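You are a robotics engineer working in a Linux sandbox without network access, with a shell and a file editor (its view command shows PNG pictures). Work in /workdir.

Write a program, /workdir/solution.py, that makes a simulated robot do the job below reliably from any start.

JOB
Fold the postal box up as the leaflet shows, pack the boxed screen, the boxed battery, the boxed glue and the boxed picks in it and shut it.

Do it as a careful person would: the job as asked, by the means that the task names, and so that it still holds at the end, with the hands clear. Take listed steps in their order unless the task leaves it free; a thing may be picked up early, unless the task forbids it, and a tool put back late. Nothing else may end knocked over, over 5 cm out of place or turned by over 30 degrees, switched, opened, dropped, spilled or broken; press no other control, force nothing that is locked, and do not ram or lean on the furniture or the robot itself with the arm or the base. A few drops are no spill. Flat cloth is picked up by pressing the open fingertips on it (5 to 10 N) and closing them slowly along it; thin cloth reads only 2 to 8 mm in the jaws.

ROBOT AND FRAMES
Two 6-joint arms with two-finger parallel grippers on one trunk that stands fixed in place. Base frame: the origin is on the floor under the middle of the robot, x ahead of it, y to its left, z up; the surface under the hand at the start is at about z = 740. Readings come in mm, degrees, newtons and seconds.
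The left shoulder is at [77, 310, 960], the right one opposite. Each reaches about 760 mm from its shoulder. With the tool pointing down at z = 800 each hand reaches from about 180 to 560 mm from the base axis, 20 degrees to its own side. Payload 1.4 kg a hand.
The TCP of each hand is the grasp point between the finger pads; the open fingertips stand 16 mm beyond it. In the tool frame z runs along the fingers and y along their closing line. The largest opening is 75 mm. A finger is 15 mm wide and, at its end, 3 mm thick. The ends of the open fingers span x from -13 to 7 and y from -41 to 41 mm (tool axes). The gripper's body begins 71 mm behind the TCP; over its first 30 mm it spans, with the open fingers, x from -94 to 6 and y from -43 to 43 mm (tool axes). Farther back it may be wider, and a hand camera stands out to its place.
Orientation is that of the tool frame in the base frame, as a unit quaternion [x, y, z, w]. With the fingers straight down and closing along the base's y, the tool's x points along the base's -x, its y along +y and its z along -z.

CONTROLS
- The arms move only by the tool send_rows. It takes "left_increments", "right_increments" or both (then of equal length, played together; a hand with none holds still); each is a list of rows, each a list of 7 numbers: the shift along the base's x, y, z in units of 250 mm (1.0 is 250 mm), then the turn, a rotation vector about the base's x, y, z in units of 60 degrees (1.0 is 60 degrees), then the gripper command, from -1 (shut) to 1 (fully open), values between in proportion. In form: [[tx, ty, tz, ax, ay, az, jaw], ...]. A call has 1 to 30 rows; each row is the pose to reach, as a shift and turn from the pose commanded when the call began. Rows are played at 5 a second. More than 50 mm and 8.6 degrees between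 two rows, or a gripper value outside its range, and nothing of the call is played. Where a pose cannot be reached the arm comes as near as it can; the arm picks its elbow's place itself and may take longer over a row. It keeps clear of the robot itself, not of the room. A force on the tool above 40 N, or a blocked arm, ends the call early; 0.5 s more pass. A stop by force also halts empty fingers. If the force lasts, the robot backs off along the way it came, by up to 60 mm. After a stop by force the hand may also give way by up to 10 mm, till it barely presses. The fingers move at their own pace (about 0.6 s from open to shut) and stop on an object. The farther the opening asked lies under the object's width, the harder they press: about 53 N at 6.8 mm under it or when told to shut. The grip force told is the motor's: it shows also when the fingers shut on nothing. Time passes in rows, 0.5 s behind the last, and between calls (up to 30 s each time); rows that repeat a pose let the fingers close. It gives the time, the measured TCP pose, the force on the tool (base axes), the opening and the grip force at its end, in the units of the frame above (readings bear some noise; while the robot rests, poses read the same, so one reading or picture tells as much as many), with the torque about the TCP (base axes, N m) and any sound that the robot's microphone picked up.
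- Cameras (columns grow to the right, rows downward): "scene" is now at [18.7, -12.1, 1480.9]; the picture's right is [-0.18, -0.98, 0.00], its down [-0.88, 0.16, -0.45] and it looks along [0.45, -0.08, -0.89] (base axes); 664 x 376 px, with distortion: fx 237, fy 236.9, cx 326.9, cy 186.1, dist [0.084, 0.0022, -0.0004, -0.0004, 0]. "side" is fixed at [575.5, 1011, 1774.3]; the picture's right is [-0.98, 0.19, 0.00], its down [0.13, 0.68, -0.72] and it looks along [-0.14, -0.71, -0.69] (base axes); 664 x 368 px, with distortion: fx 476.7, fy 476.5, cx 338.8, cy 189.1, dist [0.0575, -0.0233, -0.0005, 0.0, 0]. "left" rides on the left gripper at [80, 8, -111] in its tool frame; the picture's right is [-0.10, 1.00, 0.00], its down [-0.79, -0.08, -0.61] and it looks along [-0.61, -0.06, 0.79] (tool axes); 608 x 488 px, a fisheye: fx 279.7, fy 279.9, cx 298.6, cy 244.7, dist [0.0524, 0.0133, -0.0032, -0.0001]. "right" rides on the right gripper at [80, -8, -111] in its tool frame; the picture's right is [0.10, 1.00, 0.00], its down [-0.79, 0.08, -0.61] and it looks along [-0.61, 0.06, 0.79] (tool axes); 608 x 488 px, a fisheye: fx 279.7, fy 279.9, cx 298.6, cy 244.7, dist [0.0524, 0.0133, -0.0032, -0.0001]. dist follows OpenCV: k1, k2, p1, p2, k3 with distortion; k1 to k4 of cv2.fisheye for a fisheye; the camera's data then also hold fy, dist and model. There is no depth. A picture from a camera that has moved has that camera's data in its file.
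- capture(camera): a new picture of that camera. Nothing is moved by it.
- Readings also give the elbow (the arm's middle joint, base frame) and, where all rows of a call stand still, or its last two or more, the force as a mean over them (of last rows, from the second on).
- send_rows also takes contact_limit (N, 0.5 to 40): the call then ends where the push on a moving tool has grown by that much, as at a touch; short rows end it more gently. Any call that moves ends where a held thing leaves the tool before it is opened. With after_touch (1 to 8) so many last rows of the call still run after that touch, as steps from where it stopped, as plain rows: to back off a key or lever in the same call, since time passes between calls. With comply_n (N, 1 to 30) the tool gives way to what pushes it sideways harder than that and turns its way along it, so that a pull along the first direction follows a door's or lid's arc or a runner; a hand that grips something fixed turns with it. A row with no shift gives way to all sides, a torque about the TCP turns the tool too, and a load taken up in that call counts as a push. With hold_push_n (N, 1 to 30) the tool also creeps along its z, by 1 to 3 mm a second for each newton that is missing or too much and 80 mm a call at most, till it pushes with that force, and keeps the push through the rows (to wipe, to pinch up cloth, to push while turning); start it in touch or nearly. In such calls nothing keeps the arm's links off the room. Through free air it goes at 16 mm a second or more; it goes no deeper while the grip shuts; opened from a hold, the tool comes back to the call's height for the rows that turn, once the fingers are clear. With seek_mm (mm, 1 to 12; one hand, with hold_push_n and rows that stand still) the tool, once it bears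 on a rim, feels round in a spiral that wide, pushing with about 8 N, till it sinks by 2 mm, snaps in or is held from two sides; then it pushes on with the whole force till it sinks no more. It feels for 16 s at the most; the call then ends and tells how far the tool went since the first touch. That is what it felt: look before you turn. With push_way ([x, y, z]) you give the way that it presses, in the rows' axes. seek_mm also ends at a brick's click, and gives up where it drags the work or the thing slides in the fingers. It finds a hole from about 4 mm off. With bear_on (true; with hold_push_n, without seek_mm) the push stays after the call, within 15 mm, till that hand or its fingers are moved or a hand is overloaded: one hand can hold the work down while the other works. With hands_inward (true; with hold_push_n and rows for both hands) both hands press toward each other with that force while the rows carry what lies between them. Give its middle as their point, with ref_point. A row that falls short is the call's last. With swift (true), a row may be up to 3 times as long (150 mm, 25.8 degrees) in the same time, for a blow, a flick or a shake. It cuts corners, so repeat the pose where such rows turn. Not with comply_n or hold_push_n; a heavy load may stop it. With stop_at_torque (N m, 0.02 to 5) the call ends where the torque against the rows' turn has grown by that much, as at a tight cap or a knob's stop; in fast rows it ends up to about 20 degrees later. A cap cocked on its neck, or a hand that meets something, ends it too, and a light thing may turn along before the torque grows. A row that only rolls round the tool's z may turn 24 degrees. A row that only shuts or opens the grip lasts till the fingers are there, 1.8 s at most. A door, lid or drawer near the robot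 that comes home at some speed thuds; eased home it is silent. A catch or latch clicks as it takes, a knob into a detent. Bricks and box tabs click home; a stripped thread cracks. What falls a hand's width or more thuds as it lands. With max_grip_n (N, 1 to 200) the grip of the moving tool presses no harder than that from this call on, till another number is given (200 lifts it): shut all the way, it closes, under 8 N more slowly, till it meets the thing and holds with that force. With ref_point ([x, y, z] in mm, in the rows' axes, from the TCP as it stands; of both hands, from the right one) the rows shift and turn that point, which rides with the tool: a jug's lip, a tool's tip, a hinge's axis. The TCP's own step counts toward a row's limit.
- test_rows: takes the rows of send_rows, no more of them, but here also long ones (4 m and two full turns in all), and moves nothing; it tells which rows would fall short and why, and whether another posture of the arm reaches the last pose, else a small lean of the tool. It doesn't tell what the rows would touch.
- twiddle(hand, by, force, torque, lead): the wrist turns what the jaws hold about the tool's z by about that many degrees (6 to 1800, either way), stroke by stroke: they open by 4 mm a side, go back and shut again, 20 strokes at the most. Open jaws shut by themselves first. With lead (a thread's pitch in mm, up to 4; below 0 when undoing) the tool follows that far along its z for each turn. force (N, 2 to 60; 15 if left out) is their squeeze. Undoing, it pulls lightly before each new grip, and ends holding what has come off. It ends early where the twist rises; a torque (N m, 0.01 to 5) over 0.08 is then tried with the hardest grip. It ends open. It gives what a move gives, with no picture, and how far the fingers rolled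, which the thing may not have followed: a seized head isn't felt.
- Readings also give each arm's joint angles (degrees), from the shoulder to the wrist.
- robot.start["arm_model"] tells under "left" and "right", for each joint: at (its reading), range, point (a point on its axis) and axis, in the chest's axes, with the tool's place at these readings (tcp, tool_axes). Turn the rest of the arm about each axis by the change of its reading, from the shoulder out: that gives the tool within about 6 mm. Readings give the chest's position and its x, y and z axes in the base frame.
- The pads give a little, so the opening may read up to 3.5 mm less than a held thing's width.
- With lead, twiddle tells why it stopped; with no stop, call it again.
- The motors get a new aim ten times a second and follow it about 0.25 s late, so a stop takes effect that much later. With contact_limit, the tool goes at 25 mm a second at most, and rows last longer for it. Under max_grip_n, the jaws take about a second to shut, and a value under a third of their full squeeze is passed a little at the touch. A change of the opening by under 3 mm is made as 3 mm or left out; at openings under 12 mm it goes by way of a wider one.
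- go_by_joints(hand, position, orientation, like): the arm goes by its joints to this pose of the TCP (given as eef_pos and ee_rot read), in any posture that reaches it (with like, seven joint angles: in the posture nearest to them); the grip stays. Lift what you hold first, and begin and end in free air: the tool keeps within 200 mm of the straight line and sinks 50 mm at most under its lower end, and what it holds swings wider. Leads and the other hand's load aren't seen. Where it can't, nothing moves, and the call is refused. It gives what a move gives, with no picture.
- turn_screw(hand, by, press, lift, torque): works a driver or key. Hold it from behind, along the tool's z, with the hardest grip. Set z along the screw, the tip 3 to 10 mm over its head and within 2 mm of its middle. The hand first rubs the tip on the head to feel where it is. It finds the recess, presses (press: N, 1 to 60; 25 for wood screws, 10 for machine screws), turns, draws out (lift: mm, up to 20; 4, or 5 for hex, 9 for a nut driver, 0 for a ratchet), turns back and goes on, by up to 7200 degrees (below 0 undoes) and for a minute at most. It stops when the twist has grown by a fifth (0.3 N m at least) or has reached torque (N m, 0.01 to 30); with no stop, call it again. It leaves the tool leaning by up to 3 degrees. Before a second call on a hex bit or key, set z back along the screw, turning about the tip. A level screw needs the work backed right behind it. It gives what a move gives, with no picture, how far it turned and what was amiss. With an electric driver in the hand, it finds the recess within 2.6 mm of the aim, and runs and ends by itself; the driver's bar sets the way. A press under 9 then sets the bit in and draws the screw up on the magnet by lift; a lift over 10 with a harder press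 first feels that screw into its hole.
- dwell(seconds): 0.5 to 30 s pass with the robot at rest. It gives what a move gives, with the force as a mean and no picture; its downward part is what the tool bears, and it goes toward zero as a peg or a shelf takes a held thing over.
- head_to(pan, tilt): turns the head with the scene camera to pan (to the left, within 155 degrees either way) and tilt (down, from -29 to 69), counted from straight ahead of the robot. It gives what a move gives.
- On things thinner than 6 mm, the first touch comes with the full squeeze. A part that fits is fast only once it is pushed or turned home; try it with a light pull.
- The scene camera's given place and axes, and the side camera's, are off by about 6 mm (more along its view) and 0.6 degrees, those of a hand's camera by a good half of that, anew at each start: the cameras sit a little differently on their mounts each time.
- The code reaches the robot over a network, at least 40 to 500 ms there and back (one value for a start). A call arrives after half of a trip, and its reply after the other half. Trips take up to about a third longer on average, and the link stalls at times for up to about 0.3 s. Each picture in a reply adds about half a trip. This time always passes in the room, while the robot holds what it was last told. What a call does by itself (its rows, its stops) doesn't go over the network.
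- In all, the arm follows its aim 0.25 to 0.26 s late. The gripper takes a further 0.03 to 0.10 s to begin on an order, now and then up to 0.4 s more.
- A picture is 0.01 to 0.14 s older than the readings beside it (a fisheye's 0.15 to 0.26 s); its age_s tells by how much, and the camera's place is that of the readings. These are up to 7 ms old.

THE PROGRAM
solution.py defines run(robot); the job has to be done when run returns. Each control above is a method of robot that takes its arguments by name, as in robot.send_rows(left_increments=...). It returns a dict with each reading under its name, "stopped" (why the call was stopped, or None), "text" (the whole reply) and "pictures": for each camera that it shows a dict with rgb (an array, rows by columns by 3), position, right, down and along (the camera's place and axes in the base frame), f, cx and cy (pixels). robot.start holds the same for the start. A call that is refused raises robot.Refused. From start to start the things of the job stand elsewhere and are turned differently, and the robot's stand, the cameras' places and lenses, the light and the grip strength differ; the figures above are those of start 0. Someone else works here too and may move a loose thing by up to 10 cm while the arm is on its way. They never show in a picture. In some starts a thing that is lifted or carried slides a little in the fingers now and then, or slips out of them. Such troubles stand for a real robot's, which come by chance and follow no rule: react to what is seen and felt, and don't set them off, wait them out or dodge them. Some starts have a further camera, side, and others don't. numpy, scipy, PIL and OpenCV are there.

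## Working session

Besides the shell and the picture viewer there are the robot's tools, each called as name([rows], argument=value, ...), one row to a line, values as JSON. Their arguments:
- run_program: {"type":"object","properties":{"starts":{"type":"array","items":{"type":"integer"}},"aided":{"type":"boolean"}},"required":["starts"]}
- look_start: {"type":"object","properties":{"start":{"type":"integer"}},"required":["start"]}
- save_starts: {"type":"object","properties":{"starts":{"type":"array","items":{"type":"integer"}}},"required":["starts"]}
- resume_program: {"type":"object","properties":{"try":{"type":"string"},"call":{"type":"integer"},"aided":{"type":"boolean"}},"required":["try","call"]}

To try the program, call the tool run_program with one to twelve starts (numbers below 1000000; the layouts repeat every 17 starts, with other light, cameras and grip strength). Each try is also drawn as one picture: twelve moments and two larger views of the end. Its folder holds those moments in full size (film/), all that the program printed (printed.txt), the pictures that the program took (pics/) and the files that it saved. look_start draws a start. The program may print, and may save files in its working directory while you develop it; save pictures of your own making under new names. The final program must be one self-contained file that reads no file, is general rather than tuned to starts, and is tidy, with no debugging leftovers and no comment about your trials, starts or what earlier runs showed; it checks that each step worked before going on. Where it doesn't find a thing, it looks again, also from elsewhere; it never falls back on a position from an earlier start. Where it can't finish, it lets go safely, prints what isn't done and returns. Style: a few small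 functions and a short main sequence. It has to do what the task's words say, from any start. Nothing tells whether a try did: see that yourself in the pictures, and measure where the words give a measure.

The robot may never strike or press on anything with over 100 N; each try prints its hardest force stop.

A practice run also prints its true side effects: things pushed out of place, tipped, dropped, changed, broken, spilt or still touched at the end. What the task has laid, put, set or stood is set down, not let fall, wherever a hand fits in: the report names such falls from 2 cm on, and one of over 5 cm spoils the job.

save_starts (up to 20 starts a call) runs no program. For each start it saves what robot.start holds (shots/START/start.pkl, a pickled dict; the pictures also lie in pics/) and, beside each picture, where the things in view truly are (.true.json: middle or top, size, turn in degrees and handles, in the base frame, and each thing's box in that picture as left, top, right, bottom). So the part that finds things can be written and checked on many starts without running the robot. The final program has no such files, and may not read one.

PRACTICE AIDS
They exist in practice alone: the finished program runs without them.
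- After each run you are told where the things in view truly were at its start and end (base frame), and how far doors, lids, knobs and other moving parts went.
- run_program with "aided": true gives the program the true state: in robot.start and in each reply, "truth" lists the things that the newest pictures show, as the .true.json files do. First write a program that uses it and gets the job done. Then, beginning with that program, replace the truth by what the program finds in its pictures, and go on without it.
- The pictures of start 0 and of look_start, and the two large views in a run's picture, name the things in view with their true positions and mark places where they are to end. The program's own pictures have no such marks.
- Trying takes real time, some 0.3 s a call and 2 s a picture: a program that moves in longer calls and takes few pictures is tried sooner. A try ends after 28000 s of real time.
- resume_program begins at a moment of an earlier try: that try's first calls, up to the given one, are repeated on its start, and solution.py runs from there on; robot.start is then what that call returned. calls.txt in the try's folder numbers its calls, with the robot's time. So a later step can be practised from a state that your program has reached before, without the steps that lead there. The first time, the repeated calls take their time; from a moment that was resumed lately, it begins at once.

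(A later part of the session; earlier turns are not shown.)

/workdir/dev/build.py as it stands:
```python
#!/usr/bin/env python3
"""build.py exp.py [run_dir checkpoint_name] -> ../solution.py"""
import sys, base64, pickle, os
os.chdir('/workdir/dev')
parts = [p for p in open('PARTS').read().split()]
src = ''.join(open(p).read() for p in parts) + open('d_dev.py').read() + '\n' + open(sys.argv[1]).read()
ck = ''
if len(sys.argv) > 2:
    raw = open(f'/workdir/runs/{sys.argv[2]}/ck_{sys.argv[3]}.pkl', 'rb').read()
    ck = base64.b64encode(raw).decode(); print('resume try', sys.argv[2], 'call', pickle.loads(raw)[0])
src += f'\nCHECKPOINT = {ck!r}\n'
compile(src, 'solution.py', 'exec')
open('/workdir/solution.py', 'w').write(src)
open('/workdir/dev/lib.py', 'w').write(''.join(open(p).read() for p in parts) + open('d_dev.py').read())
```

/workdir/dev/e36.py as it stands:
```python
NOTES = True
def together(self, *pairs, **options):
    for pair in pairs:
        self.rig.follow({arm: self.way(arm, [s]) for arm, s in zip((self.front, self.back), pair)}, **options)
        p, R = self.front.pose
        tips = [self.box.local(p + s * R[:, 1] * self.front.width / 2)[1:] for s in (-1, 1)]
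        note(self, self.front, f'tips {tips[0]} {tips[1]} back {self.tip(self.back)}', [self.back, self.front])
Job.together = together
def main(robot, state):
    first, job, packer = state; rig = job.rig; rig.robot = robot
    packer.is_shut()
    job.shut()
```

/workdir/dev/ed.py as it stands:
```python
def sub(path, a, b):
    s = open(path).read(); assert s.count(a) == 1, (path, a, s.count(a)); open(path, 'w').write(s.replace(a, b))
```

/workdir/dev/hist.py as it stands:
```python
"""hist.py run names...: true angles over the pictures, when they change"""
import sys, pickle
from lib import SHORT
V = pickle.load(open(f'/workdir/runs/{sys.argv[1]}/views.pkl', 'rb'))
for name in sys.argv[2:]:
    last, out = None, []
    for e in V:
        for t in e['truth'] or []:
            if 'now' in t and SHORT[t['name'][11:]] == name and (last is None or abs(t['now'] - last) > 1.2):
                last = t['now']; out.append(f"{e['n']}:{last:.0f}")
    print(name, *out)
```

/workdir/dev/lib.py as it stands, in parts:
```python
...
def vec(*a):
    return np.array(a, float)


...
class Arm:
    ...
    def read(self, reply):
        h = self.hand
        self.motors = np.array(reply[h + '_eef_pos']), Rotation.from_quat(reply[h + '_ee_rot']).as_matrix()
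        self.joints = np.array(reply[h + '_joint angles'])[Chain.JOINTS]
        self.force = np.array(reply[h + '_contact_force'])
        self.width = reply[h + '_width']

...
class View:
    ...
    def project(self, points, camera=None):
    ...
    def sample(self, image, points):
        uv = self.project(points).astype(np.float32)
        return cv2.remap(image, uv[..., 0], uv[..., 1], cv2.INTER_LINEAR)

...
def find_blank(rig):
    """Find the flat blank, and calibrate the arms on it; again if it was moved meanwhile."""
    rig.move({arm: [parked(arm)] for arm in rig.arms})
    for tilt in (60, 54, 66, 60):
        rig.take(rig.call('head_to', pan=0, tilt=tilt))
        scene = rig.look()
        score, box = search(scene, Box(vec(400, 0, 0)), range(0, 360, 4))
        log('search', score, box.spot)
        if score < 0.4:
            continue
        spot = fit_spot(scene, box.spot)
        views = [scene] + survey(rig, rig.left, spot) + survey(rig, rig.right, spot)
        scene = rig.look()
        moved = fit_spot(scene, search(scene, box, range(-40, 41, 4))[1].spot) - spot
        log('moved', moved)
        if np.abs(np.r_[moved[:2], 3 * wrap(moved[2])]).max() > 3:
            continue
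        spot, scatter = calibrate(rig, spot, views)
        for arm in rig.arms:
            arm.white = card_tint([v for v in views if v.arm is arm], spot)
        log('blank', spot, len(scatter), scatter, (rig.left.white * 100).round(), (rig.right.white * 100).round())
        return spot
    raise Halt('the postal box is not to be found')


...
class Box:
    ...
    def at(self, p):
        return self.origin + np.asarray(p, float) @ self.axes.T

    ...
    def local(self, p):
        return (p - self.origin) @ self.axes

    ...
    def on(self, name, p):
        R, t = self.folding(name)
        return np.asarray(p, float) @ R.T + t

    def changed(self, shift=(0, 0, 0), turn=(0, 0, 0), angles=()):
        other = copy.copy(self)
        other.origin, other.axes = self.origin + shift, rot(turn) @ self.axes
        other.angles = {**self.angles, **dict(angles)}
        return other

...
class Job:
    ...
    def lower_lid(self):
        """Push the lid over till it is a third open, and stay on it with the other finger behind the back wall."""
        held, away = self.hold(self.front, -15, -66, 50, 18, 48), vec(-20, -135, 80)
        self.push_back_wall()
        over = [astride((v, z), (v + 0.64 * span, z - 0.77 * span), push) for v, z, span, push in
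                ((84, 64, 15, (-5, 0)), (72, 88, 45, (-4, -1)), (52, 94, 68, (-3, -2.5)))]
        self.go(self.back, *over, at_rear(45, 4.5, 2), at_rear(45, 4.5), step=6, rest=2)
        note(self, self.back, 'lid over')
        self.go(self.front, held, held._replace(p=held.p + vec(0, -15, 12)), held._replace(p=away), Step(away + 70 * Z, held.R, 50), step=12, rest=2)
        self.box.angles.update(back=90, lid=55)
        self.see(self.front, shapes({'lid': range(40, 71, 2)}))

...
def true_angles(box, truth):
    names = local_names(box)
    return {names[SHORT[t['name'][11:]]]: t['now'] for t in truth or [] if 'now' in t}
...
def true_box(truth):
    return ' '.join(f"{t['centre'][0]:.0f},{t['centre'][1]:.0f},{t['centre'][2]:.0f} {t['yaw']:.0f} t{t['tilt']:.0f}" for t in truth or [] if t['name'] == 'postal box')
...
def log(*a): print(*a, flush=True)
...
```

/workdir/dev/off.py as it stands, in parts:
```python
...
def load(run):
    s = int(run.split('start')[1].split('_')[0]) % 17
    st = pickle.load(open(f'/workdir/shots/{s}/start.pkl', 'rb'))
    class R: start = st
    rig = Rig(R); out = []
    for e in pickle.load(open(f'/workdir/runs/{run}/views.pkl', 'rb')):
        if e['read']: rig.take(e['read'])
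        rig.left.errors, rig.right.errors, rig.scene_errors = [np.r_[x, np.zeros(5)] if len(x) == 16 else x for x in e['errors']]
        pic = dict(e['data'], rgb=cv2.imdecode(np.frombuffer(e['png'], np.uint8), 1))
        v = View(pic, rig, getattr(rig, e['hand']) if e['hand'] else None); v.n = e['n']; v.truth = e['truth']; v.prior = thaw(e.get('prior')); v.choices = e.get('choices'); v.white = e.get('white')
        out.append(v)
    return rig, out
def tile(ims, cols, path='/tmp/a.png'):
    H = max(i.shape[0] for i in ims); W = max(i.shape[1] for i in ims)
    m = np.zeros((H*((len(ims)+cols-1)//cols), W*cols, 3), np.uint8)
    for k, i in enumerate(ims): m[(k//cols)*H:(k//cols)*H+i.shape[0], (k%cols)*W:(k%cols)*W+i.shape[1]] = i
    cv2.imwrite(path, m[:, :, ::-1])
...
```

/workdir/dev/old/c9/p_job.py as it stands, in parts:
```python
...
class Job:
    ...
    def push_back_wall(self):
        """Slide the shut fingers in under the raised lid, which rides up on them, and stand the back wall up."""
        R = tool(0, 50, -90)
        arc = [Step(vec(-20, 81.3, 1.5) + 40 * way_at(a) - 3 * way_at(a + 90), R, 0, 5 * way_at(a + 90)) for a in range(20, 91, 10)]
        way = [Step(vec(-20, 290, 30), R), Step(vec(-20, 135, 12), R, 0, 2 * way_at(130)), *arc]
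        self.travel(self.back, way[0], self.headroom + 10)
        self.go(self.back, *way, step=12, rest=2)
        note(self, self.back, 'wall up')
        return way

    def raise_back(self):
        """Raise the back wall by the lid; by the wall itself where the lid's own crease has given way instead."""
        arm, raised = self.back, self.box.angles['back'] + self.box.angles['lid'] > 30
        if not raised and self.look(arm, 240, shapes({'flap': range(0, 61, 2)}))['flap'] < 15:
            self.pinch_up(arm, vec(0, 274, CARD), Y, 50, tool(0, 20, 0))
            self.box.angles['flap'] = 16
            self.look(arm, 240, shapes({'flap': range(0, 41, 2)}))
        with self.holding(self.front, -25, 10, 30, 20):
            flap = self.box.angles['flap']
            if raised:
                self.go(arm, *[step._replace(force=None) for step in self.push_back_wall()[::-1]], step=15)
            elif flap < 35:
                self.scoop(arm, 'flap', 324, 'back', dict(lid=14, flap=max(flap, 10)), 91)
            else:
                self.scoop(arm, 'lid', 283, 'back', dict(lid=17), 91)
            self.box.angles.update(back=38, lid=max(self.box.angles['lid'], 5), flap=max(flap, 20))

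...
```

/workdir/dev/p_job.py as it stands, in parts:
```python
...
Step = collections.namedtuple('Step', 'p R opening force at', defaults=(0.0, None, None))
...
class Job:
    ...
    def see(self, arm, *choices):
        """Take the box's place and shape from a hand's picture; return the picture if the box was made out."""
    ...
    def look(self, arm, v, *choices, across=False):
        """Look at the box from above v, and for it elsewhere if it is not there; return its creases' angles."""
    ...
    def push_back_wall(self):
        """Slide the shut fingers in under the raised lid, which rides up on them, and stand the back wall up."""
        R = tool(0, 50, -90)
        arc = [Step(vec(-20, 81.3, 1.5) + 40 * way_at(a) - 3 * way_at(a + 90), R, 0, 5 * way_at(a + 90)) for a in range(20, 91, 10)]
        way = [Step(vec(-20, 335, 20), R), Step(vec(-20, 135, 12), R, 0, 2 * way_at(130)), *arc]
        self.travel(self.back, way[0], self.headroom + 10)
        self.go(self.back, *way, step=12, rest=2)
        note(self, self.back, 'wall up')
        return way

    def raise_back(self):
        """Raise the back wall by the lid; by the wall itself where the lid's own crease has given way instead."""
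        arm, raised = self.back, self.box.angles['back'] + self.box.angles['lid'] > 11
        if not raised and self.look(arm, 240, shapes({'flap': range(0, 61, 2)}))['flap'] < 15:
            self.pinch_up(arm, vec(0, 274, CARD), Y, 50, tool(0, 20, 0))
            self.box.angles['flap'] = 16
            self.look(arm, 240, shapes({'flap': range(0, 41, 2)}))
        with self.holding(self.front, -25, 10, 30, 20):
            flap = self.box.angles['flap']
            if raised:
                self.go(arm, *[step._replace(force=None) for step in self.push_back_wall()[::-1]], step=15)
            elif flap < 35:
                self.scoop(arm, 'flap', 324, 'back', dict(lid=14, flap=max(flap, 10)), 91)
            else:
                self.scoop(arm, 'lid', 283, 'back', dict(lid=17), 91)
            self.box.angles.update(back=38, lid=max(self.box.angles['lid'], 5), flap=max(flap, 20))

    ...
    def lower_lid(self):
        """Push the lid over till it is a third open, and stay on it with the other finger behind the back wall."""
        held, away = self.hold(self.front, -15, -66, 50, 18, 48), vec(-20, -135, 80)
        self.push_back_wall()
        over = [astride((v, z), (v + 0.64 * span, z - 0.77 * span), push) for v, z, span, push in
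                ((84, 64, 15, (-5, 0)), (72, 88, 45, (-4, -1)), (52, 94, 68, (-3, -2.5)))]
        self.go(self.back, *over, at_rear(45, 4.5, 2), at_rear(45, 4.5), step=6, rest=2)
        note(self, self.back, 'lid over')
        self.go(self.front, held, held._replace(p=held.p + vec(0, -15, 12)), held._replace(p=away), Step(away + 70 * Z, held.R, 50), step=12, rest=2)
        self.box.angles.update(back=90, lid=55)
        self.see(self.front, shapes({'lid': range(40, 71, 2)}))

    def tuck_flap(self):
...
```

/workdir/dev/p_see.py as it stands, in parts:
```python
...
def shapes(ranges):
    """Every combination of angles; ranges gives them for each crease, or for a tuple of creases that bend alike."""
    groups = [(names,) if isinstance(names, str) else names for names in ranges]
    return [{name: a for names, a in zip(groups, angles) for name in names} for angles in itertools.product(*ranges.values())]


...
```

View /tmp/a.png

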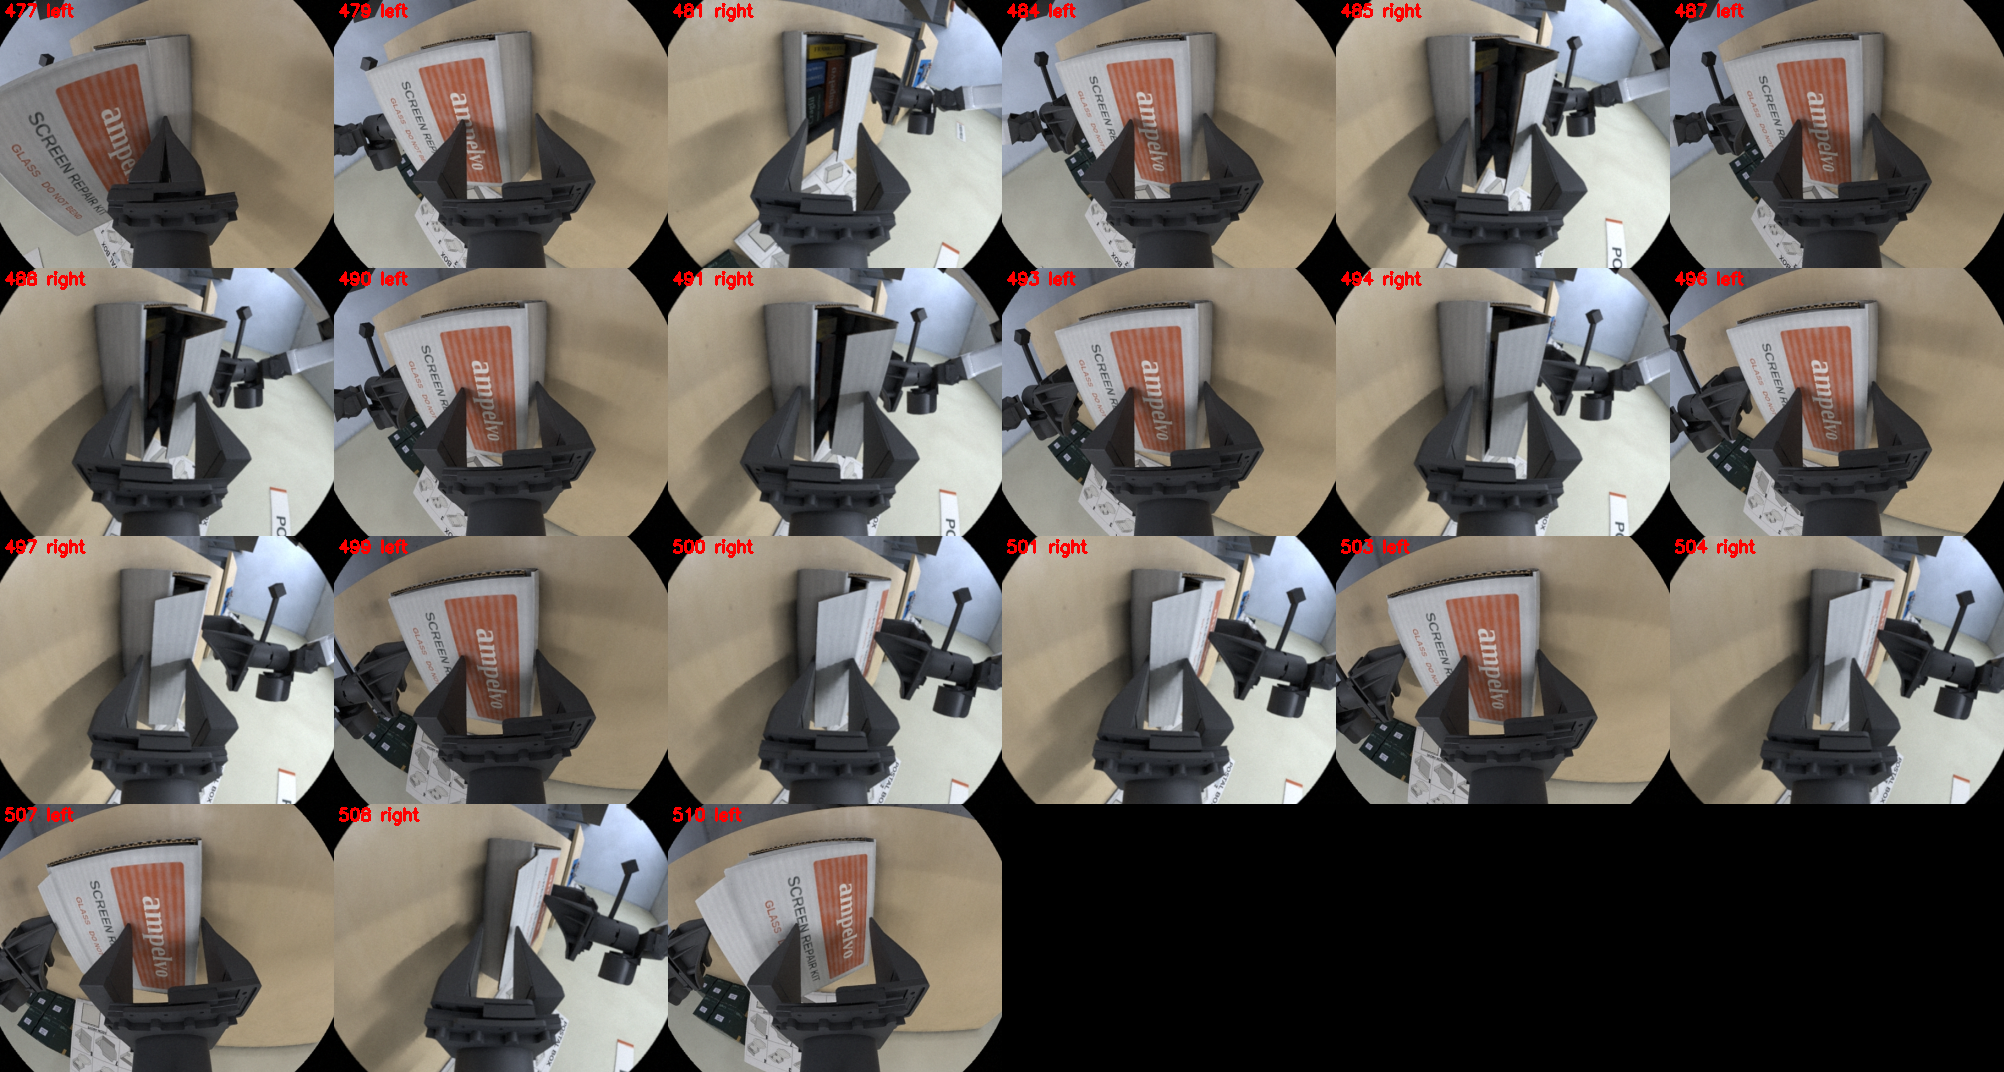

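```bash
cd /workdir/dev && ./py hist.py 069_start21 Wl Wr FL L B; W=200 ./lg 069_start21 | sed -n '/== 8/,/== 12/p'; cat > t2.py <<'E'
from off import *
import glob, os
def bright_end(view, boxes, name, v, way):
    blue = view.rgb[..., 2].astype(np.float32)
    grid = np.stack(np.broadcast_arrays(np.arange(-70, 11, 4.), v + way * vec(-2, -1, 1, 2)[:, None], 0), -1)
    drop = lambda box: np.median(vec(1, 1, -1, -1) @ view.sample(blue, box.at(box.on(name, grid))))
    best = max(boxes, key=drop)
    return best, drop(best)
ims = []
for run in sorted(os.listdir('/workdir/runs')):
    if run[:3] < '057' or not os.path.exists(f'/workdir/runs/{run}/views.pkl'): continue
    txt = open(f'/workdir/runs/{run}/log.txt').read()
    if 'lid over' not in txt: continue
    rig, views = load(run)
    before = None
    for v in views:
        if v.prior is None: continue
        if not (v.choices and list(v.choices[0][0]) == ['lid'] and v.prior.angles['back'] == 90):
            before = v; continue
        b = v.prior
        tb = lambda v: next(t for t in v.truth if t['name'] == 'postal box')
        moved = (np.array(tb(v)['centre']) - tb(before)['centre']) @ b.axes[:, 1]
        t = true_angles(b, v.truth)
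        b1, d1 = bright_end(v, [b.changed(b.axes[:, 1] * s) for s in np.arange(-25, 10, 0.5)], 'top', -137.5, -1)
        b2, d2 = bright_end(v, [b1.changed(angles={'lid': a}) for a in np.arange(38, 72, 0.25)], 'flap', 282, -1)
        b3, d3 = bright_end(v, [b2.changed(angles={'flap': a}) for a in np.arange(0, 90, 1)], 'flap', 324, 1)
        print(run, v.n, f"shift {b.local(b1.origin)[1]:.1f}/{moved:.1f} d{d1:.0f} slope {90 + b2.angles['lid']:.1f}/{t.get('back', 0) + t.get('lid', 0):.1f} d{d2:.0f} flap {b3.angles['flap']:.0f}/{t.get('flap', 0):.0f} (prior {b.angles['flap']:.0f}) d{d3:.0f} back {t.get('back', 0):.1f}")
        im = np.ascontiguousarray(v.rgb.copy())
        for name, vv in (('top', -137.5), ('flap', 282), ('flap', 324)):
            for p in v.project(b3.at(b3.on(name, [(u, vv, 0) for u in range(-70, 11, 8)]))): cv2.circle(im, tuple(np.round(p * 16).astype(int).tolist()), 14, (255, 0, 0), -1, cv2.LINE_AA, 4)
        im = im[20:320, 170:440].copy(); cv2.putText(im, f'{run[:3]}/{run[9:]} {v.n}', (4, 16), 0, 0.5, (255, 0, 0), 2); ims.append(im)
tile(ims, 7)
E
./py t2.py
```

```text
Wl 3:0 315:20 327:85 450:80
Wr 3:0 289:25 301:84
FL 3:0 250:21 263:23 352:50
L 3:0 263:5 274:1 371:5 435:41 450:21
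B 3:-0 277:4 352:6 381:37 386:35 435:90 452:46
[274] == 8 fold the far wing
[277] look l [393.  -25.8] -0.0 q0.97 | 386,-30,741 0 t0 | FW 0/0
  . [279] landed: tip [110.2 237.5  -1.5] F [-2.   0.4 27.5] w 57.8
  . [280] closed: tip [111.6 237.   -1.8] F [ 1.5  0.7 27.4] w 51.1
  . [281] roll 19 w 51.1: tip [103.2 238.1   4. ] F [ 1.6 -0.3 25.1] w 48.7
  . [283] landed: tip [114.2 237.   -0.8] F [ 2.7  0.2 25.9] w 56.4
  . [284] closed: tip [111.4 236.8  -0.9] F [ 2.5  0.8 26.8] w 50.4
  . [285] roll 33 w 50.4: tip [101.  237.5  10.1] F [ 4.1  0.5 19.5] w 42.5
[289] look l [397.8 -23.8] 0.6 q0.97 | 389,-31,741 0 t0 | FW 19/25
  . [295] pushed: tip [ 34.4 235.1  17. ] F [3.2 0.5 3.6] w 74.9
[301] look l [397.1 -25.3] 0.6 q0.97 | 389,-30,741 0 t0 | FW 84/84
[301] == 9 fold the near wing
[303] look l [396.6 -25.7] 0.6 q0.97 | 389,-30,741 0 t0 | NW 0/0
  . [305] landed: tip [-121.7  238.9    0.8] F [ 2.2  0.9 25.9] w 58.1
  . [306] closed: tip [-121.5  238.6    1.2] F [-0.5  0.9 24.6] w 48.7
  . [307] roll 19 w 48.7: tip [-116.1  238.2    9.7] F [ 0.4  0.9 29.1] w 47.5
  . [309] landed: tip [-125.5  238.4    2.2] F [-1.8  0.5 22.2] w 54.2
  . [310] closed: tip [-121.9  237.9    2.4] F [ 0.5  1.7 17.9] w 45.6
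  . [311] roll 33 w 45.6: tip [-113.   237.5   13.7] F [ 2.8  0.8 30.1] w 41.5
[315] look l [396.4 -22.8] 2.0 q0.99 | 388,-28,741 1 t0 | NW 17/20
  . [321] pushed: tip [-30.5 234.1  20.3] F [-0.8 -0.9  4.5] w 74.6
[327] look l [395.1 -23.8] 1.7 q0.95 | 388,-28,741 1 t0 | NW 84/85
[327] == 10 fold the flap
[329] look l [395.4 -24.3] 1.9 q0.89 | 388,-28,741 1 t0 | flap 25/22
  . [331] landed: tip [ -0.9 302.5  -1.5] F [-0.7 -1.  27.4] w 58.1
  . [332] closed: tip [ -1.  302.9  -1.2] F [ 0.7  0.3 27.9] w 55.4
  . [333] roll 19 w 55.4: tip [ -0.8 296.4   6.7] F [-2.1 -0.1 28.2] w 47.3
  . [335] landed: tip [ -0.2 305.   -0. ] F [ 0.2  2.1 25.8] w 61.4
  . [336] closed: tip [ -0.1 303.6   0.1] F [ 0.7 -0.3 26. ] w 55.0
  . [337] roll 33 w 55.0: tip [  1.  294.6  13. ] F [ 0.  -1.9 28.7] w 46.3
[341] look l [395.1 -23. ] 1.7 q0.89 | 388,-26,741 1 t0 | flap 21/22
  . [346] pushed: tip [  3.2 240.5  38.4] F [-1.7  5.1  0. ] w 74.9
[352] look l [394.3 -22.8] 1.7 q0.89 | 388,-26,741 1 t0 | flap 51/50
[352] == 11 lift the lid
[355] look r [393.8 -21.2] 1.8 q0.76 | 388,-26,741 1 t0 | back 6 lid 0/2
[358] look l [395.  -22.4] 1.8 q0.88 | 388,-26,741 1 t0 | flap 51/50
  . [363] under: tip [-19.1 260.   28.8] F [ 3.1 16.  17.1] w 74.9
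  . [364] lifted 25: tip [-20.3 205.7 144.7] F [ 0.3 -0.  -1. ] w 74.9
  . [365] lifted 50: tip [-21.4 142.9 198.2] F [-0.4  1.4 -0.5] w 74.9
  . [366] lifted 91: tip [-23.3  12.9 214.8] F [-1.4  0.4  0. ] w 74.9
[371] look r [394.4 -20.8] 1.7 q0.85 | 388,-26,741 1 t0 | back 40 lid 0/5
[371] == 12 pack the boxed screen
063_start10 511 shift 0.0/-1.0 d164 slope 146.5/146.2 d138 flap 49/50 (prior 50) d343 back 90.5
064_start18 468 shift -13.5/-13.0 d90 slope 137.2/137.0 d142 flap 48/49 (prior 48) d207 back 90.5
064_start19 441 shift -2.5/-3.0 d155 slope 147.0/146.5 d131 flap 48/51 (prior 52) d304 back 90.5
064_start22 455 shift -3.5/-5.0 d173 slope 143.0/142.7 d199 flap 48/50 (prior 50) d294 back 90.5
064_start26 466 shift -4.0/-5.0 d188 slope 144.0/143.8 d104 flap 47/49 (prior 46) d332 back 90.6
069_start21 435 shift -18.0/-17.0 d127 slope 131.8/131.4 d125 flap 49/50 (prior 47) d243 back 90.5
069_start23 436 shift -2.0/-3.0 d144 slope 147.0/146.3 d100 flap 47/50 (prior 52) d277 back 90.5
069_start24 488 shift -5.0/-5.0 d134 slope 145.2/144.7 d51 flap 49/51 (prior 51) d254 back 90.5
069_start25 477 shift -2.0/-2.0 d180 slope 146.8/146.4 d131 flap 49/51 (prior 51) d345 back 90.5
069_start26 449 shift -1.5/-3.0 d202 slope 145.8/145.7 d132 flap 50/51 (prior 49) d389 back 90.5
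069_start27 465 shift 0.0/-2.0 d129 slope 146.5/146.0 d106 flap 48/49 (prior 50) d274 back 90.5
069_start27 483 shift 1.5/-1.0 d112 slope 150.8/151.8 d146 flap 19/17 (prior 55) d176 back 83.8
069_start28 479 shift -2.5/-5.0 d118 slope 148.2/148.0 d82 flap 48/50 (prior 55) d306 back 90.5
069_start28 497 shift 1.0/0.0 d149 slope 151.0/151.7 d148 flap 18/19 (prior 55) d214 back 83.8
069_start28 515 shift -1.5/-3.0 d135 slope 150.8/151.9 d130 flap 22/22 (prior 52) d237 back 83.8
069_start28 533 shift -2.0/-4.0 d131 slope 151.0/152.4 d121 flap 20/19 (prior 49) d220 back 83.9
069_start28 551 shift -1.0/-3.0 d112 slope 150.5/152.2 d131 flap 18/16 (prior 60) d182 back 83.9
069_start29 493 shift -2.5/-4.0 d139 slope 148.0/147.4 d63 flap 46/50 (prior 51) d261 back 90.5
069_start33 501 shift 2.0/0.0 d107 slope 146.5/146.0 d55 flap 48/50 (prior 53) d281 back 90.5
070_start28 481 shift -7.0/-9.0 d166 slope 144.5/144.0 d73 flap 48/50 (prior 58) d303 back 90.5
```

View /tmp/a.png

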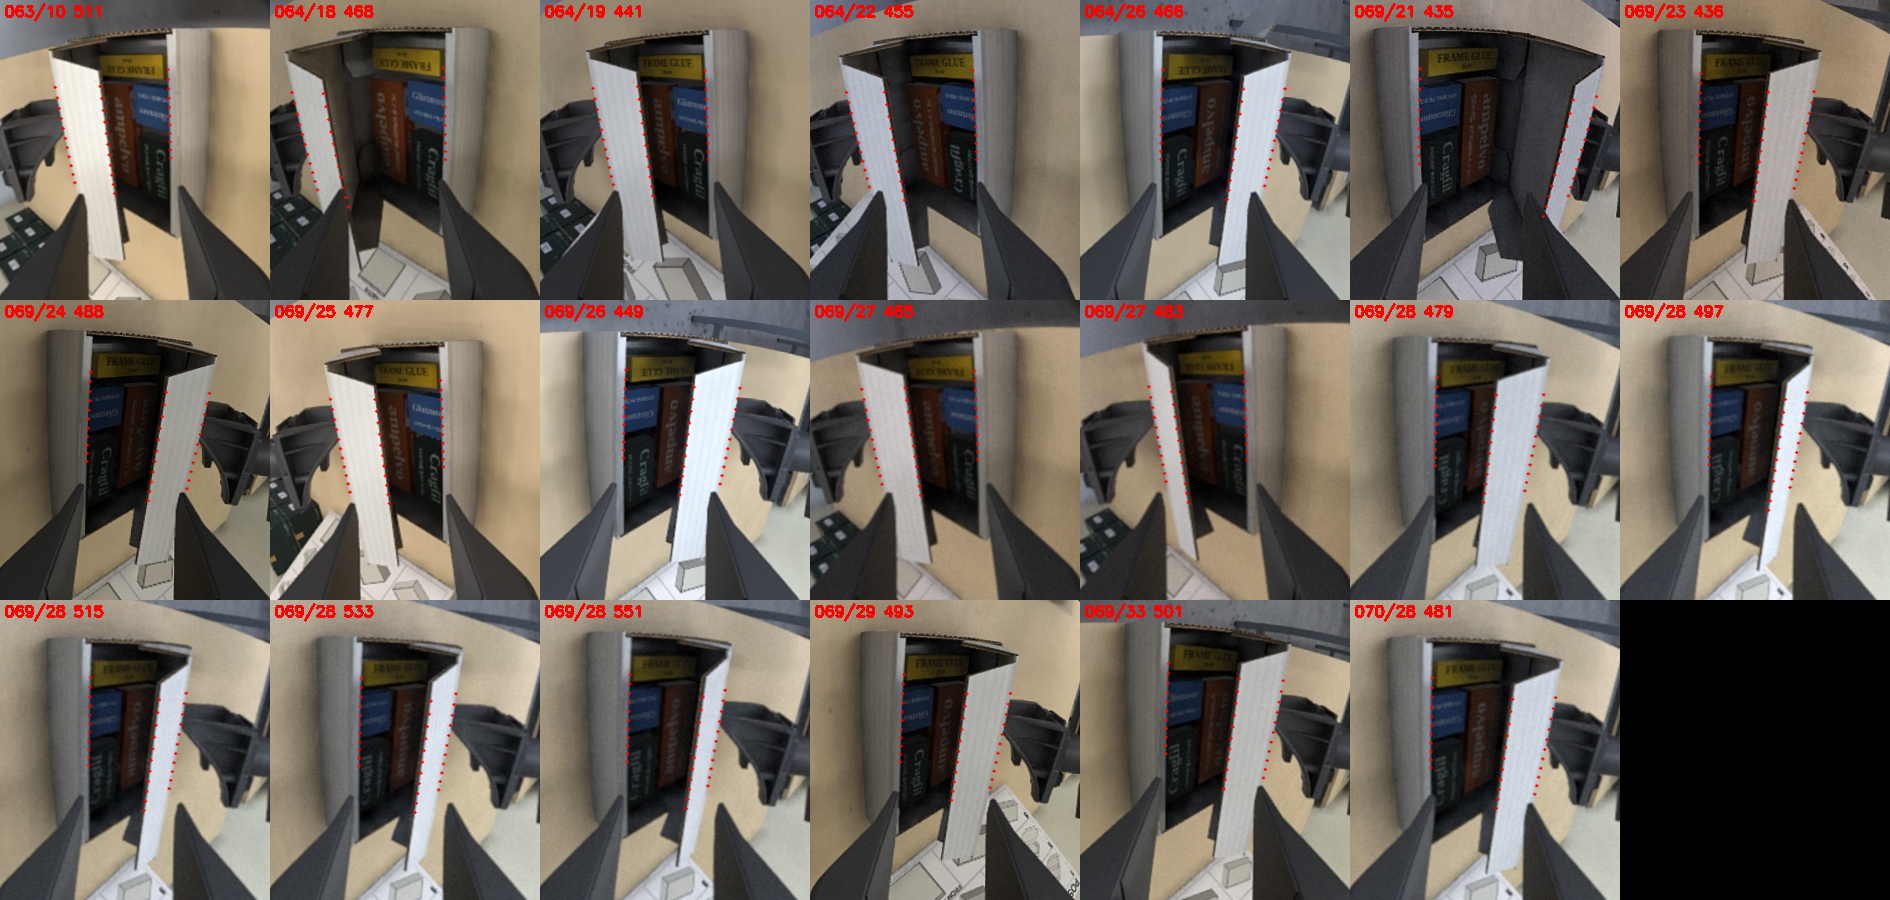

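```bash
cd /workdir/dev && cat > t3.py <<'E'
from ed import sub
sub('p_job.py', "self.box.angles['back'] + self.box.angles['lid'] > 11", "self.box.angles['back'] + self.box.angles['lid'] > 30")
sub('p_job.py', "Step(vec(-20, 335, 20), R)", "Step(vec(-20, 290, 30), R)")
sub('p_job.py', """        self.box.angles.update(back=90, lid=55)
        self.see(self.front, shapes({'lid': range(40, 71, 2)}))
""", """        self.box = ajar(self.rig.look(self.front), self.box)
        log(f'[{self.rig.robot.n}] ajar', self.box.origin, self.box.angles['lid'], self.box.angles['flap'], true_box(self.rig.robot.truth), true_angles(self.box, self.rig.robot.truth))
""")
open('p_see.py', 'a').write('''

def ajar(view, box):
    """The box with its lid held a little open, as three sharp lines show it: the wall top's and the flap's two."""
    blue = view.rgb[..., 2].astype(np.float32)

    def best(boxes, name, v, outward):
        strips = np.stack(np.broadcast_arrays(np.arange(-70, 11, 4), v + outward * vec(-2, -1, 1, 2)[:, None], 0), -1)
        return max(boxes, key=lambda box: np.median(vec(1, 1, -1, -1) @ view.sample(blue, box.at(box.on(name, strips)))))

    box = best([box.changed(box.axes[:, 1] * v) for v in np.arange(-25, 10, 0.5)], 'top', -137.5, -1)
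    box = best([box.changed(angles=dict(back=90, lid=a)) for a in np.arange(38, 72, 0.25)], 'flap', 282, -1)
    return best([box.changed(angles=dict(flap=a)) for a in range(90)], 'flap', 324, 1)
''')
E
./py t3.py; python3 build.py e36.py 069_start27 16
```

```text
resume try 069_start27 call 453
```

resume_program(try="069_start27", call=453, aided=true)

```text
start 27: the program ran to its end; ended at 1262 s after 44 calls; force stops 0; side effects: none; picture: runs/071_start27/film.png
truly, at the start (base frame, mm): postal box middle [482.0, 70.0, 741.0], turned 164.0 degrees; boxed screen middle [529.0, 331.0, 749.0], turned 86.0 degrees; postal box inside top [481.0, 69.0, 743.0], turned 164.0 degrees; boxed battery middle [707.0, 414.0, 749.0], turned 81.0 degrees; boxed glue middle [364.0, -331.0, 750.0], turned -26.0 degrees; boxed picks middle [590.0, -307.0, 748.0], turned -106.0 degrees; postal box right lid wing middle [314.0, -100.0, 741.0], turned to 0.0 degrees (shut 90.0, open 0.0); postal box right back ear middle [333.0, 3.0, 741.0], turned to 0.0 degrees (shut 90.0, open 0.0); postal box lid middle [426.0, -128.0, 741.0], turned to 0.0 degrees (shut 90.0, open 0.0); postal box right side middle [361.0, 104.0, 741.0], turned to 0.0 degrees (shut 90.0, open 0.0); postal box back wall middle [453.0, -32.0, 741.0], turned to -0.0 degrees (shut 90.0, open 0.0); postal box lid flap middle [401.0, -221.0, 741.0], turned to 0.0 degrees (shut 90.0, open 0.0); postal box right front ear middle [390.0, 208.0, 741.0], turned to -0.0 degrees (shut 90.0, open 0.0); postal box left lid wing middle [537.0, -162.0, 741.0], turned to 0.0 degrees (shut 90.0, open 0.0); postal box front wall middle [510.0, 172.0, 741.0], turned to -0.0 degrees (shut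 90.0, open 0.0); postal box wall top middle [517.0, 199.0, 741.0], turned to -0.0 degrees (shut 90.0, open 0.0)
truly, at the end (base frame, mm): postal box middle [395.0, 22.0, 741.0], turned 179.0 degrees; boxed screen middle [416.0, -19.0, 752.0], turned 90.0 degrees; postal box inside top [395.0, 20.0, 743.0], turned 179.0 degrees; boxed battery middle [446.0, 47.0, 752.0], turned 91.0 degrees; boxed glue middle [327.0, 19.0, 753.0], turned 1.0 degrees; boxed picks middle [371.0, 53.0, 751.0], turned 0.0 degrees; postal box lid middle [395.0, 14.0, 786.0], turned to 95.0 degrees (shut 90.0, open 0.0); postal box back wall middle [394.0, -61.0, 766.0], turned to 87.5 degrees (shut 90.0, open 0.0); postal box wall top middle [396.0, 100.0, 789.0], turned to 94.1 degrees (shut 90.0, open 0.0); postal box right back ear middle [320.0, -56.0, 766.0], turned to 89.4 degrees (shut 90.0, open 0.0); postal box front wall middle [397.0, 103.0, 766.0], turned to 89.4 degrees (shut 90.0, open 0.0); postal box inner wall middle [396.0, 96.0, 765.0], turned to 85.1 degrees (shut 90.0, open 0.0); postal box lid flap middle [396.0, 92.0, 763.0], turned to 84.6 degrees (shut 90.0, open 0.0); postal box right front ear middle [324.0, 101.0, 766.0], turned to 89.6 degrees (shut 90.0, open 0.0); postal box right lid wing middle [298.0, 18.0, 768.0], turned to 87.8 degrees (shut 90.0, open 0.0); postal box right side middle [294.0, 23.0, 766.0], turned to 89.8 degrees (shut 90.0, open 0.0)
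truly, parts that move: postal box right lid wing turns from 90 (shut) to 0 (open) degrees: 0 at the start, 0 to 162.9 on the way, 87.8 at the end; postal box right back ear turns from 90 (shut) to 0 (open) degrees: 0 at the start, -78.6 to 162.1 on the way, 89.4 at the end; postal box lid turns from 90 (shut) to 0 (open) degrees: 0 at the start, 0 to 95 on the way, 95 at the end; postal box right side turns from 90 (shut) to 0 (open) degrees: 0 at the start, 0 to 161.3 on the way, 89.8 at the end; postal box back wall turns from 90 (shut) to 0 (open) degrees: -0 at the start, -0.8 to 90.5 on the way, 87.5 at the end; postal box lid flap turns from 90 (shut) to 0 (open) degrees: 0 at the start, 0 to 114.7 on the way, 84.6 at the end; postal box right front ear turns from 90 (shut) to 0 (open) degrees: -0 at the start, -78.6 to 161.7 on the way, 89.6 at the end; postal box left lid wing turns from 90 (shut) to 0 (open) degrees: 0 at the start, 0 to 161.7 on the way, 87.6 at the end
```

```bash
cd /workdir/dev && W=260 ./lg; python3 vw.py . 5 1.2 160,60,460,330 l464-500
```

```text
071_start27
hidden? [np.float64(0.5), np.float64(0.8), np.float64(1.0), np.float64(0.6)]
[458] look l [392.5  21.2] -1.4 q0.89 | 395,20,741 179 t0 | back 36/36 lid 7/7
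[463] wall up: tip [-22.4  82.9  42.8] F [0.1 5.  0.3] w 0.0 g 0 | 395,20,741 179 t0 | top 94 front 91 inner 85 back 90 NBE 90 NFE 90 lid 7 FFE 91 FBE 90 NW 86
[465] lid over: tip [-21.4  65.9  52.5] F [-1.1  2.5  1.8] w 72.8 g 0 | 395,20,741 179 t0 | top 94 front 90 inner 85 back 90 NFE 90 NBE 90 flap 49 lid 58 FFE 90 FBE 90
[467] ajar [392.5  19.7 740. ] 58.5 47 395,21,741 179 t0 {'back': 90.5, 'near back ear': 90.1, 'lid': 57.7, 'flap': 48.6, 'far back ear': 90.0, 'near wing': 87.6, 'near side': 89.8, 'top': 94.1, 'far wing': 87.6, 'front': 89.4}
[471] tips [-68.9 110.9] [-91.3  50.7] back [-20.6  58.3  57.4]: tip [-20.6 -80.1  80.8] F [ 0.2 -1.8  2.2] w 64.2 g 1 | 395,20,741 179 t0 | flap 58 top 94 back 85 lid 67 front 89 inner 85 NBE 89 NFE 90 NW 88 FBE 89
[474] tips [-64.4 104.1] [-86.7  43.9] back [-20.5  57.3  57.7]: tip [-20.8 -75.6  74. ] F [ 0.1 -2.6  2.8] w 64.2 g 0 | 395,19,741 179 t0 | top 94 flap 72 back 84 lid 69 front 89 inner 85 NBE 89 NFE 90 NW 88 FBE 89
[477] tips [-58.7 100.3] [-81.6  40.3] back [-20.9  53.5  58. ]: tip [-22.  -70.1  70.3] F [ 0.4 -8.   2.2] w 64.2 g 1 | 395,20,741 179 t0 | top 94 flap 94 back 85 front 90 lid 69 inner 85 NBE 89 NFE 90 NW 88 FBE 89
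[480] tips [-59.5  88.1] [-81.1  37.6] back [-20.7  53.3  55.3]: tip [-21.6 -70.3  62.8] F [-0.2 -8.2  1.7] w 54.9 g 0 | 395,18,741 179 t0 | top 94 flap 98 front 89 inner 85 back 85 lid 74 NFE 90 NBE 89 NW 88 FFE 90
[483] tips [-60.8  70.5] [-81.9  30.2] back [-20.4  51.   52.8]: tip [-21.2 -71.3  50.4] F [-1.5 -5.8  0. ] w 45.5 g 0 | 395,18,741 179 t0 | top 94 flap 109 front 89 inner 85 back 86 lid 79 NFE 90 NBE 89 NW 88 FFE 90
[486] tips [-64.1  51.1] [-82.5  24.3] back [-19.8  46.2  49.8]: tip [-20.9 -73.3  37.7] F [ 0.2 -4.6 -0.1] w 32.5 g 0 | 395,20,742 179 t0 | top 94 front 89 inner 85 flap 115 back 89 lid 81 NFE 90 NBE 90 NW 88 FFE 90
[487] tucked: tip [-20.9 -73.3  37.7] F [ 0.2 -4.6 -0.1] w 32.5 g 0 | 395,20,742 179 t0 | top 94 front 89 inner 85 flap 115 back 89 lid 81 NFE 90 NBE 90 NW 88 FFE 90
[490] tips [-84.7  57.5] [-99.8  32.1] back [-18.6  50.4  41.6]: tip [-20.6 -92.3  44.8] F [-2.1  0.4  0.2] w 29.6 g 0 | 395,22,741 179 t0 | top 94 front 89 inner 85 flap 87 back 87 lid 92 NFE 90 NBE 89 NW 88 FFE 90
[494] tips [-104.7   57.4] [-119.8   32. ] back [-19.8  52.3  42.2]: tip [ -20.  -112.3   44.7] F [-1.1  0.4  1.2] w 29.6 g 0 | 395,22,741 179 t0 | back 88 top 94 front 89 lid 95 inner 85 NBE 89 flap 85 NFE 90 NW 88 NS 90
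[497] tips [-135.2  126. ] [-150.2  100.4] back [-20.2  52.6 110.3]: tip [ -20.6 -142.7  113.2] F [ 0.6 -0.1 -0.5] w 29.6 g 0 | 395,22,741 179 t0 | lid 95 back 88 top 94 NBE 89 front 89 inner 85 flap 85 NFE 90 NW 88 NS 90
11 (972, 1800, 3)
```

View /tmp/a.png

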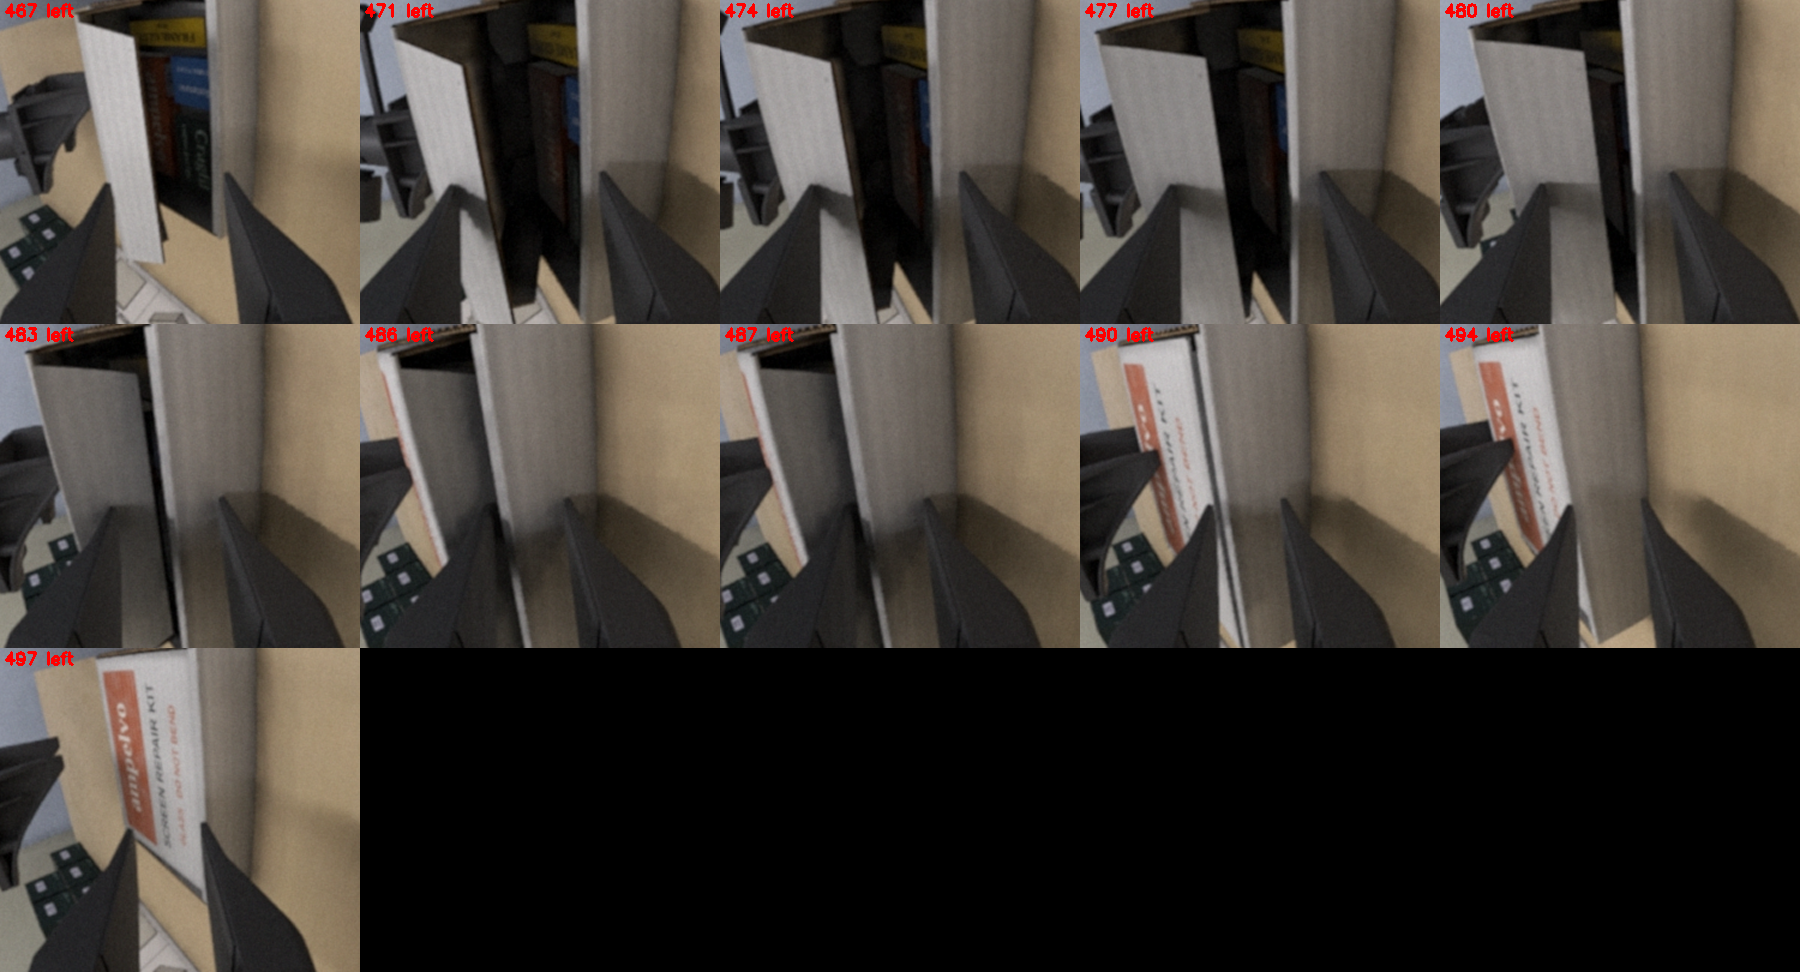

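```bash
cd /workdir/runs && for d in 069_*; do echo -n "$d "; grep 'under:' $d/log.txt | sed 's/.*tip \[ *[-0-9.]* *\([-0-9.]*\) *\([-0-9.]*\) *\] F \[ *[-0-9.]* *\([-0-9.]*\) *\([-0-9.]*\) *\].*/(\1 \2 F \3 \4)/' | tr '\n' ' '; echo; done; grep -h 'look.*[FN]W [6-9][0-9]/' 069_*/log.txt | grep -o '[FN]W [0-9]*/[0-9]*' | tr '\n' ' '; echo;  grep -h 'look.*[FN][FB]E [6-9][0-9]/' 069_*/log.txt | grep -o '[FN][FB]E [0-9]*/[0-9]*' | tr '\n' ' '; echo; grep -h 'look.*[FN]S [6-9][0-9]/' 069_*/log.txt | grep -o '[FN]S [0-9]*/[0-9]*' | tr '\n' ' '
```

```text
069_start17 (-155.4 26.3 F -5.1 6.3) (300.8 25.4 F 6.4 7.4) (296.3 38.1 F 0.1 -1.) (294. 58.7 F -0.2 -0.8) 
069_start20 (-162.7 23.6 F -13.5 13.) (305.1 25.7 F 13.7 12.7) 
069_start21 (-156.8 22.8 F -0.9 1.) (304.1 24.8 F 10.5 10.6) (260. 28.8 F 16. 17.1) 
069_start23 (-160.1 24.6 F -10.1 10.3) (302.4 24.8 F 9.6 10.7) (254.3 29.6 F 12.4 13.4) 
069_start24 (-156.4 23.1 F -3.2 2.9) (303.3 25.3 F 10.4 11.3) (249.3 32. F 4.3 2.9) 
069_start25 (-160.8 24.6 F -8.9 8.2) (305. 25.6 F 14.3 12.5) (261.2 29.6 F 15.9 17.8) 
069_start26 (-156.6 24. F -3.3 2.5) (299.3 25.3 F 7. 7.2) (251.7 30.2 F 4.6 7.6) 
069_start27 (-158.2 24.5 F -7.4 6.6) (303.8 24.7 F 10.1 9.9) (259.6 28.9 F 15.6 16.5) 
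069_start28 (-159.1 24.6 F -7.5 8.1) (306.3 25.2 F 14.1 15.1) (257.8 30. F 14.9 17.) 
069_start29 (-155.9 23.7 F -2.2 2.) (299.3 25.7 F 2.3 1.3) (251.1 30.5 F 9.2 10.5) 
069_start32 (-156.5 24.8 F -4.6 4.7) (301.2 24.8 F 12.1 9.5) (300.9 25.1 F 10.8 9.8) (301.1 25.5 F 4.8 5.4) (296.2 38.1 F 0.8 -0.4) 
069_start33 (-161.6 23.9 F -11.2 12.2) (300.5 24.4 F 7.1 6.7) (252.5 29.9 F 9.7 9.2) 
FW 85/86 NW 85/86 FW 84/84 NW 84/85 FW 85/86 NW 85/86 FW 87/87 NW 85/85 FW 86/87 NW 87/87 FW 87/88 NW 84/86 FW 85/86 NW 88/86 FW 88/88 NW 86/87 FW 86/88 NW 85/86 FW 86/87 NW 86/86 
NFE 87/86 FFE 84/83 NBE 86/86 FBE 81/81 NFE 87/86 FFE 84/83 NBE 85/85 FBE 84/84 NFE 86/86 FFE 85/84 NBE 86/86 FBE 83/82 NFE 87/86 FFE 84/83 NBE 86/86 FBE 83/83 NFE 86/86 FFE 87/85 NBE 86/86 FBE 82/82 NFE 87/86 FFE 86/85 NBE 85/86 FBE 82/83 NFE 86/86 FFE 86/85 NBE 86/86 FBE 85/85 NFE 87/86 FFE 86/85 NBE 85/86 FBE 82/82 NFE 86/85 FFE 86/84 NBE 85/85 FBE 82/82 NFE 86/85 FFE 85/84 NBE 85/86 FBE 83/83 NFE 87/86 FFE 85/84 NBE 87/86 FBE 82/82 NFE 87/86 FFE 86/86 NBE 87/87 FBE 85/85 
FS 80/80 FS 90/90 NS 84/84 FS 84/84 NS 83/83 NS 90/90 FS 85/85 NS 83/84 NS 89/91 FS 84/84 NS 84/84 FS 85/85 NS 83/83 FS 85/85 NS 83/83 FS 84/84 NS 75/76 NS 85/86 FS 85/85 NS 85/84 FS 85/85 NS 83/83 FS 77/78 FS 83/83 FS 87/88 NS 83/83 FS 81/82 FS 82/82 FS 90/91 NS 77/77 NS 87/88 FS 86/86 NS 84/85 
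```

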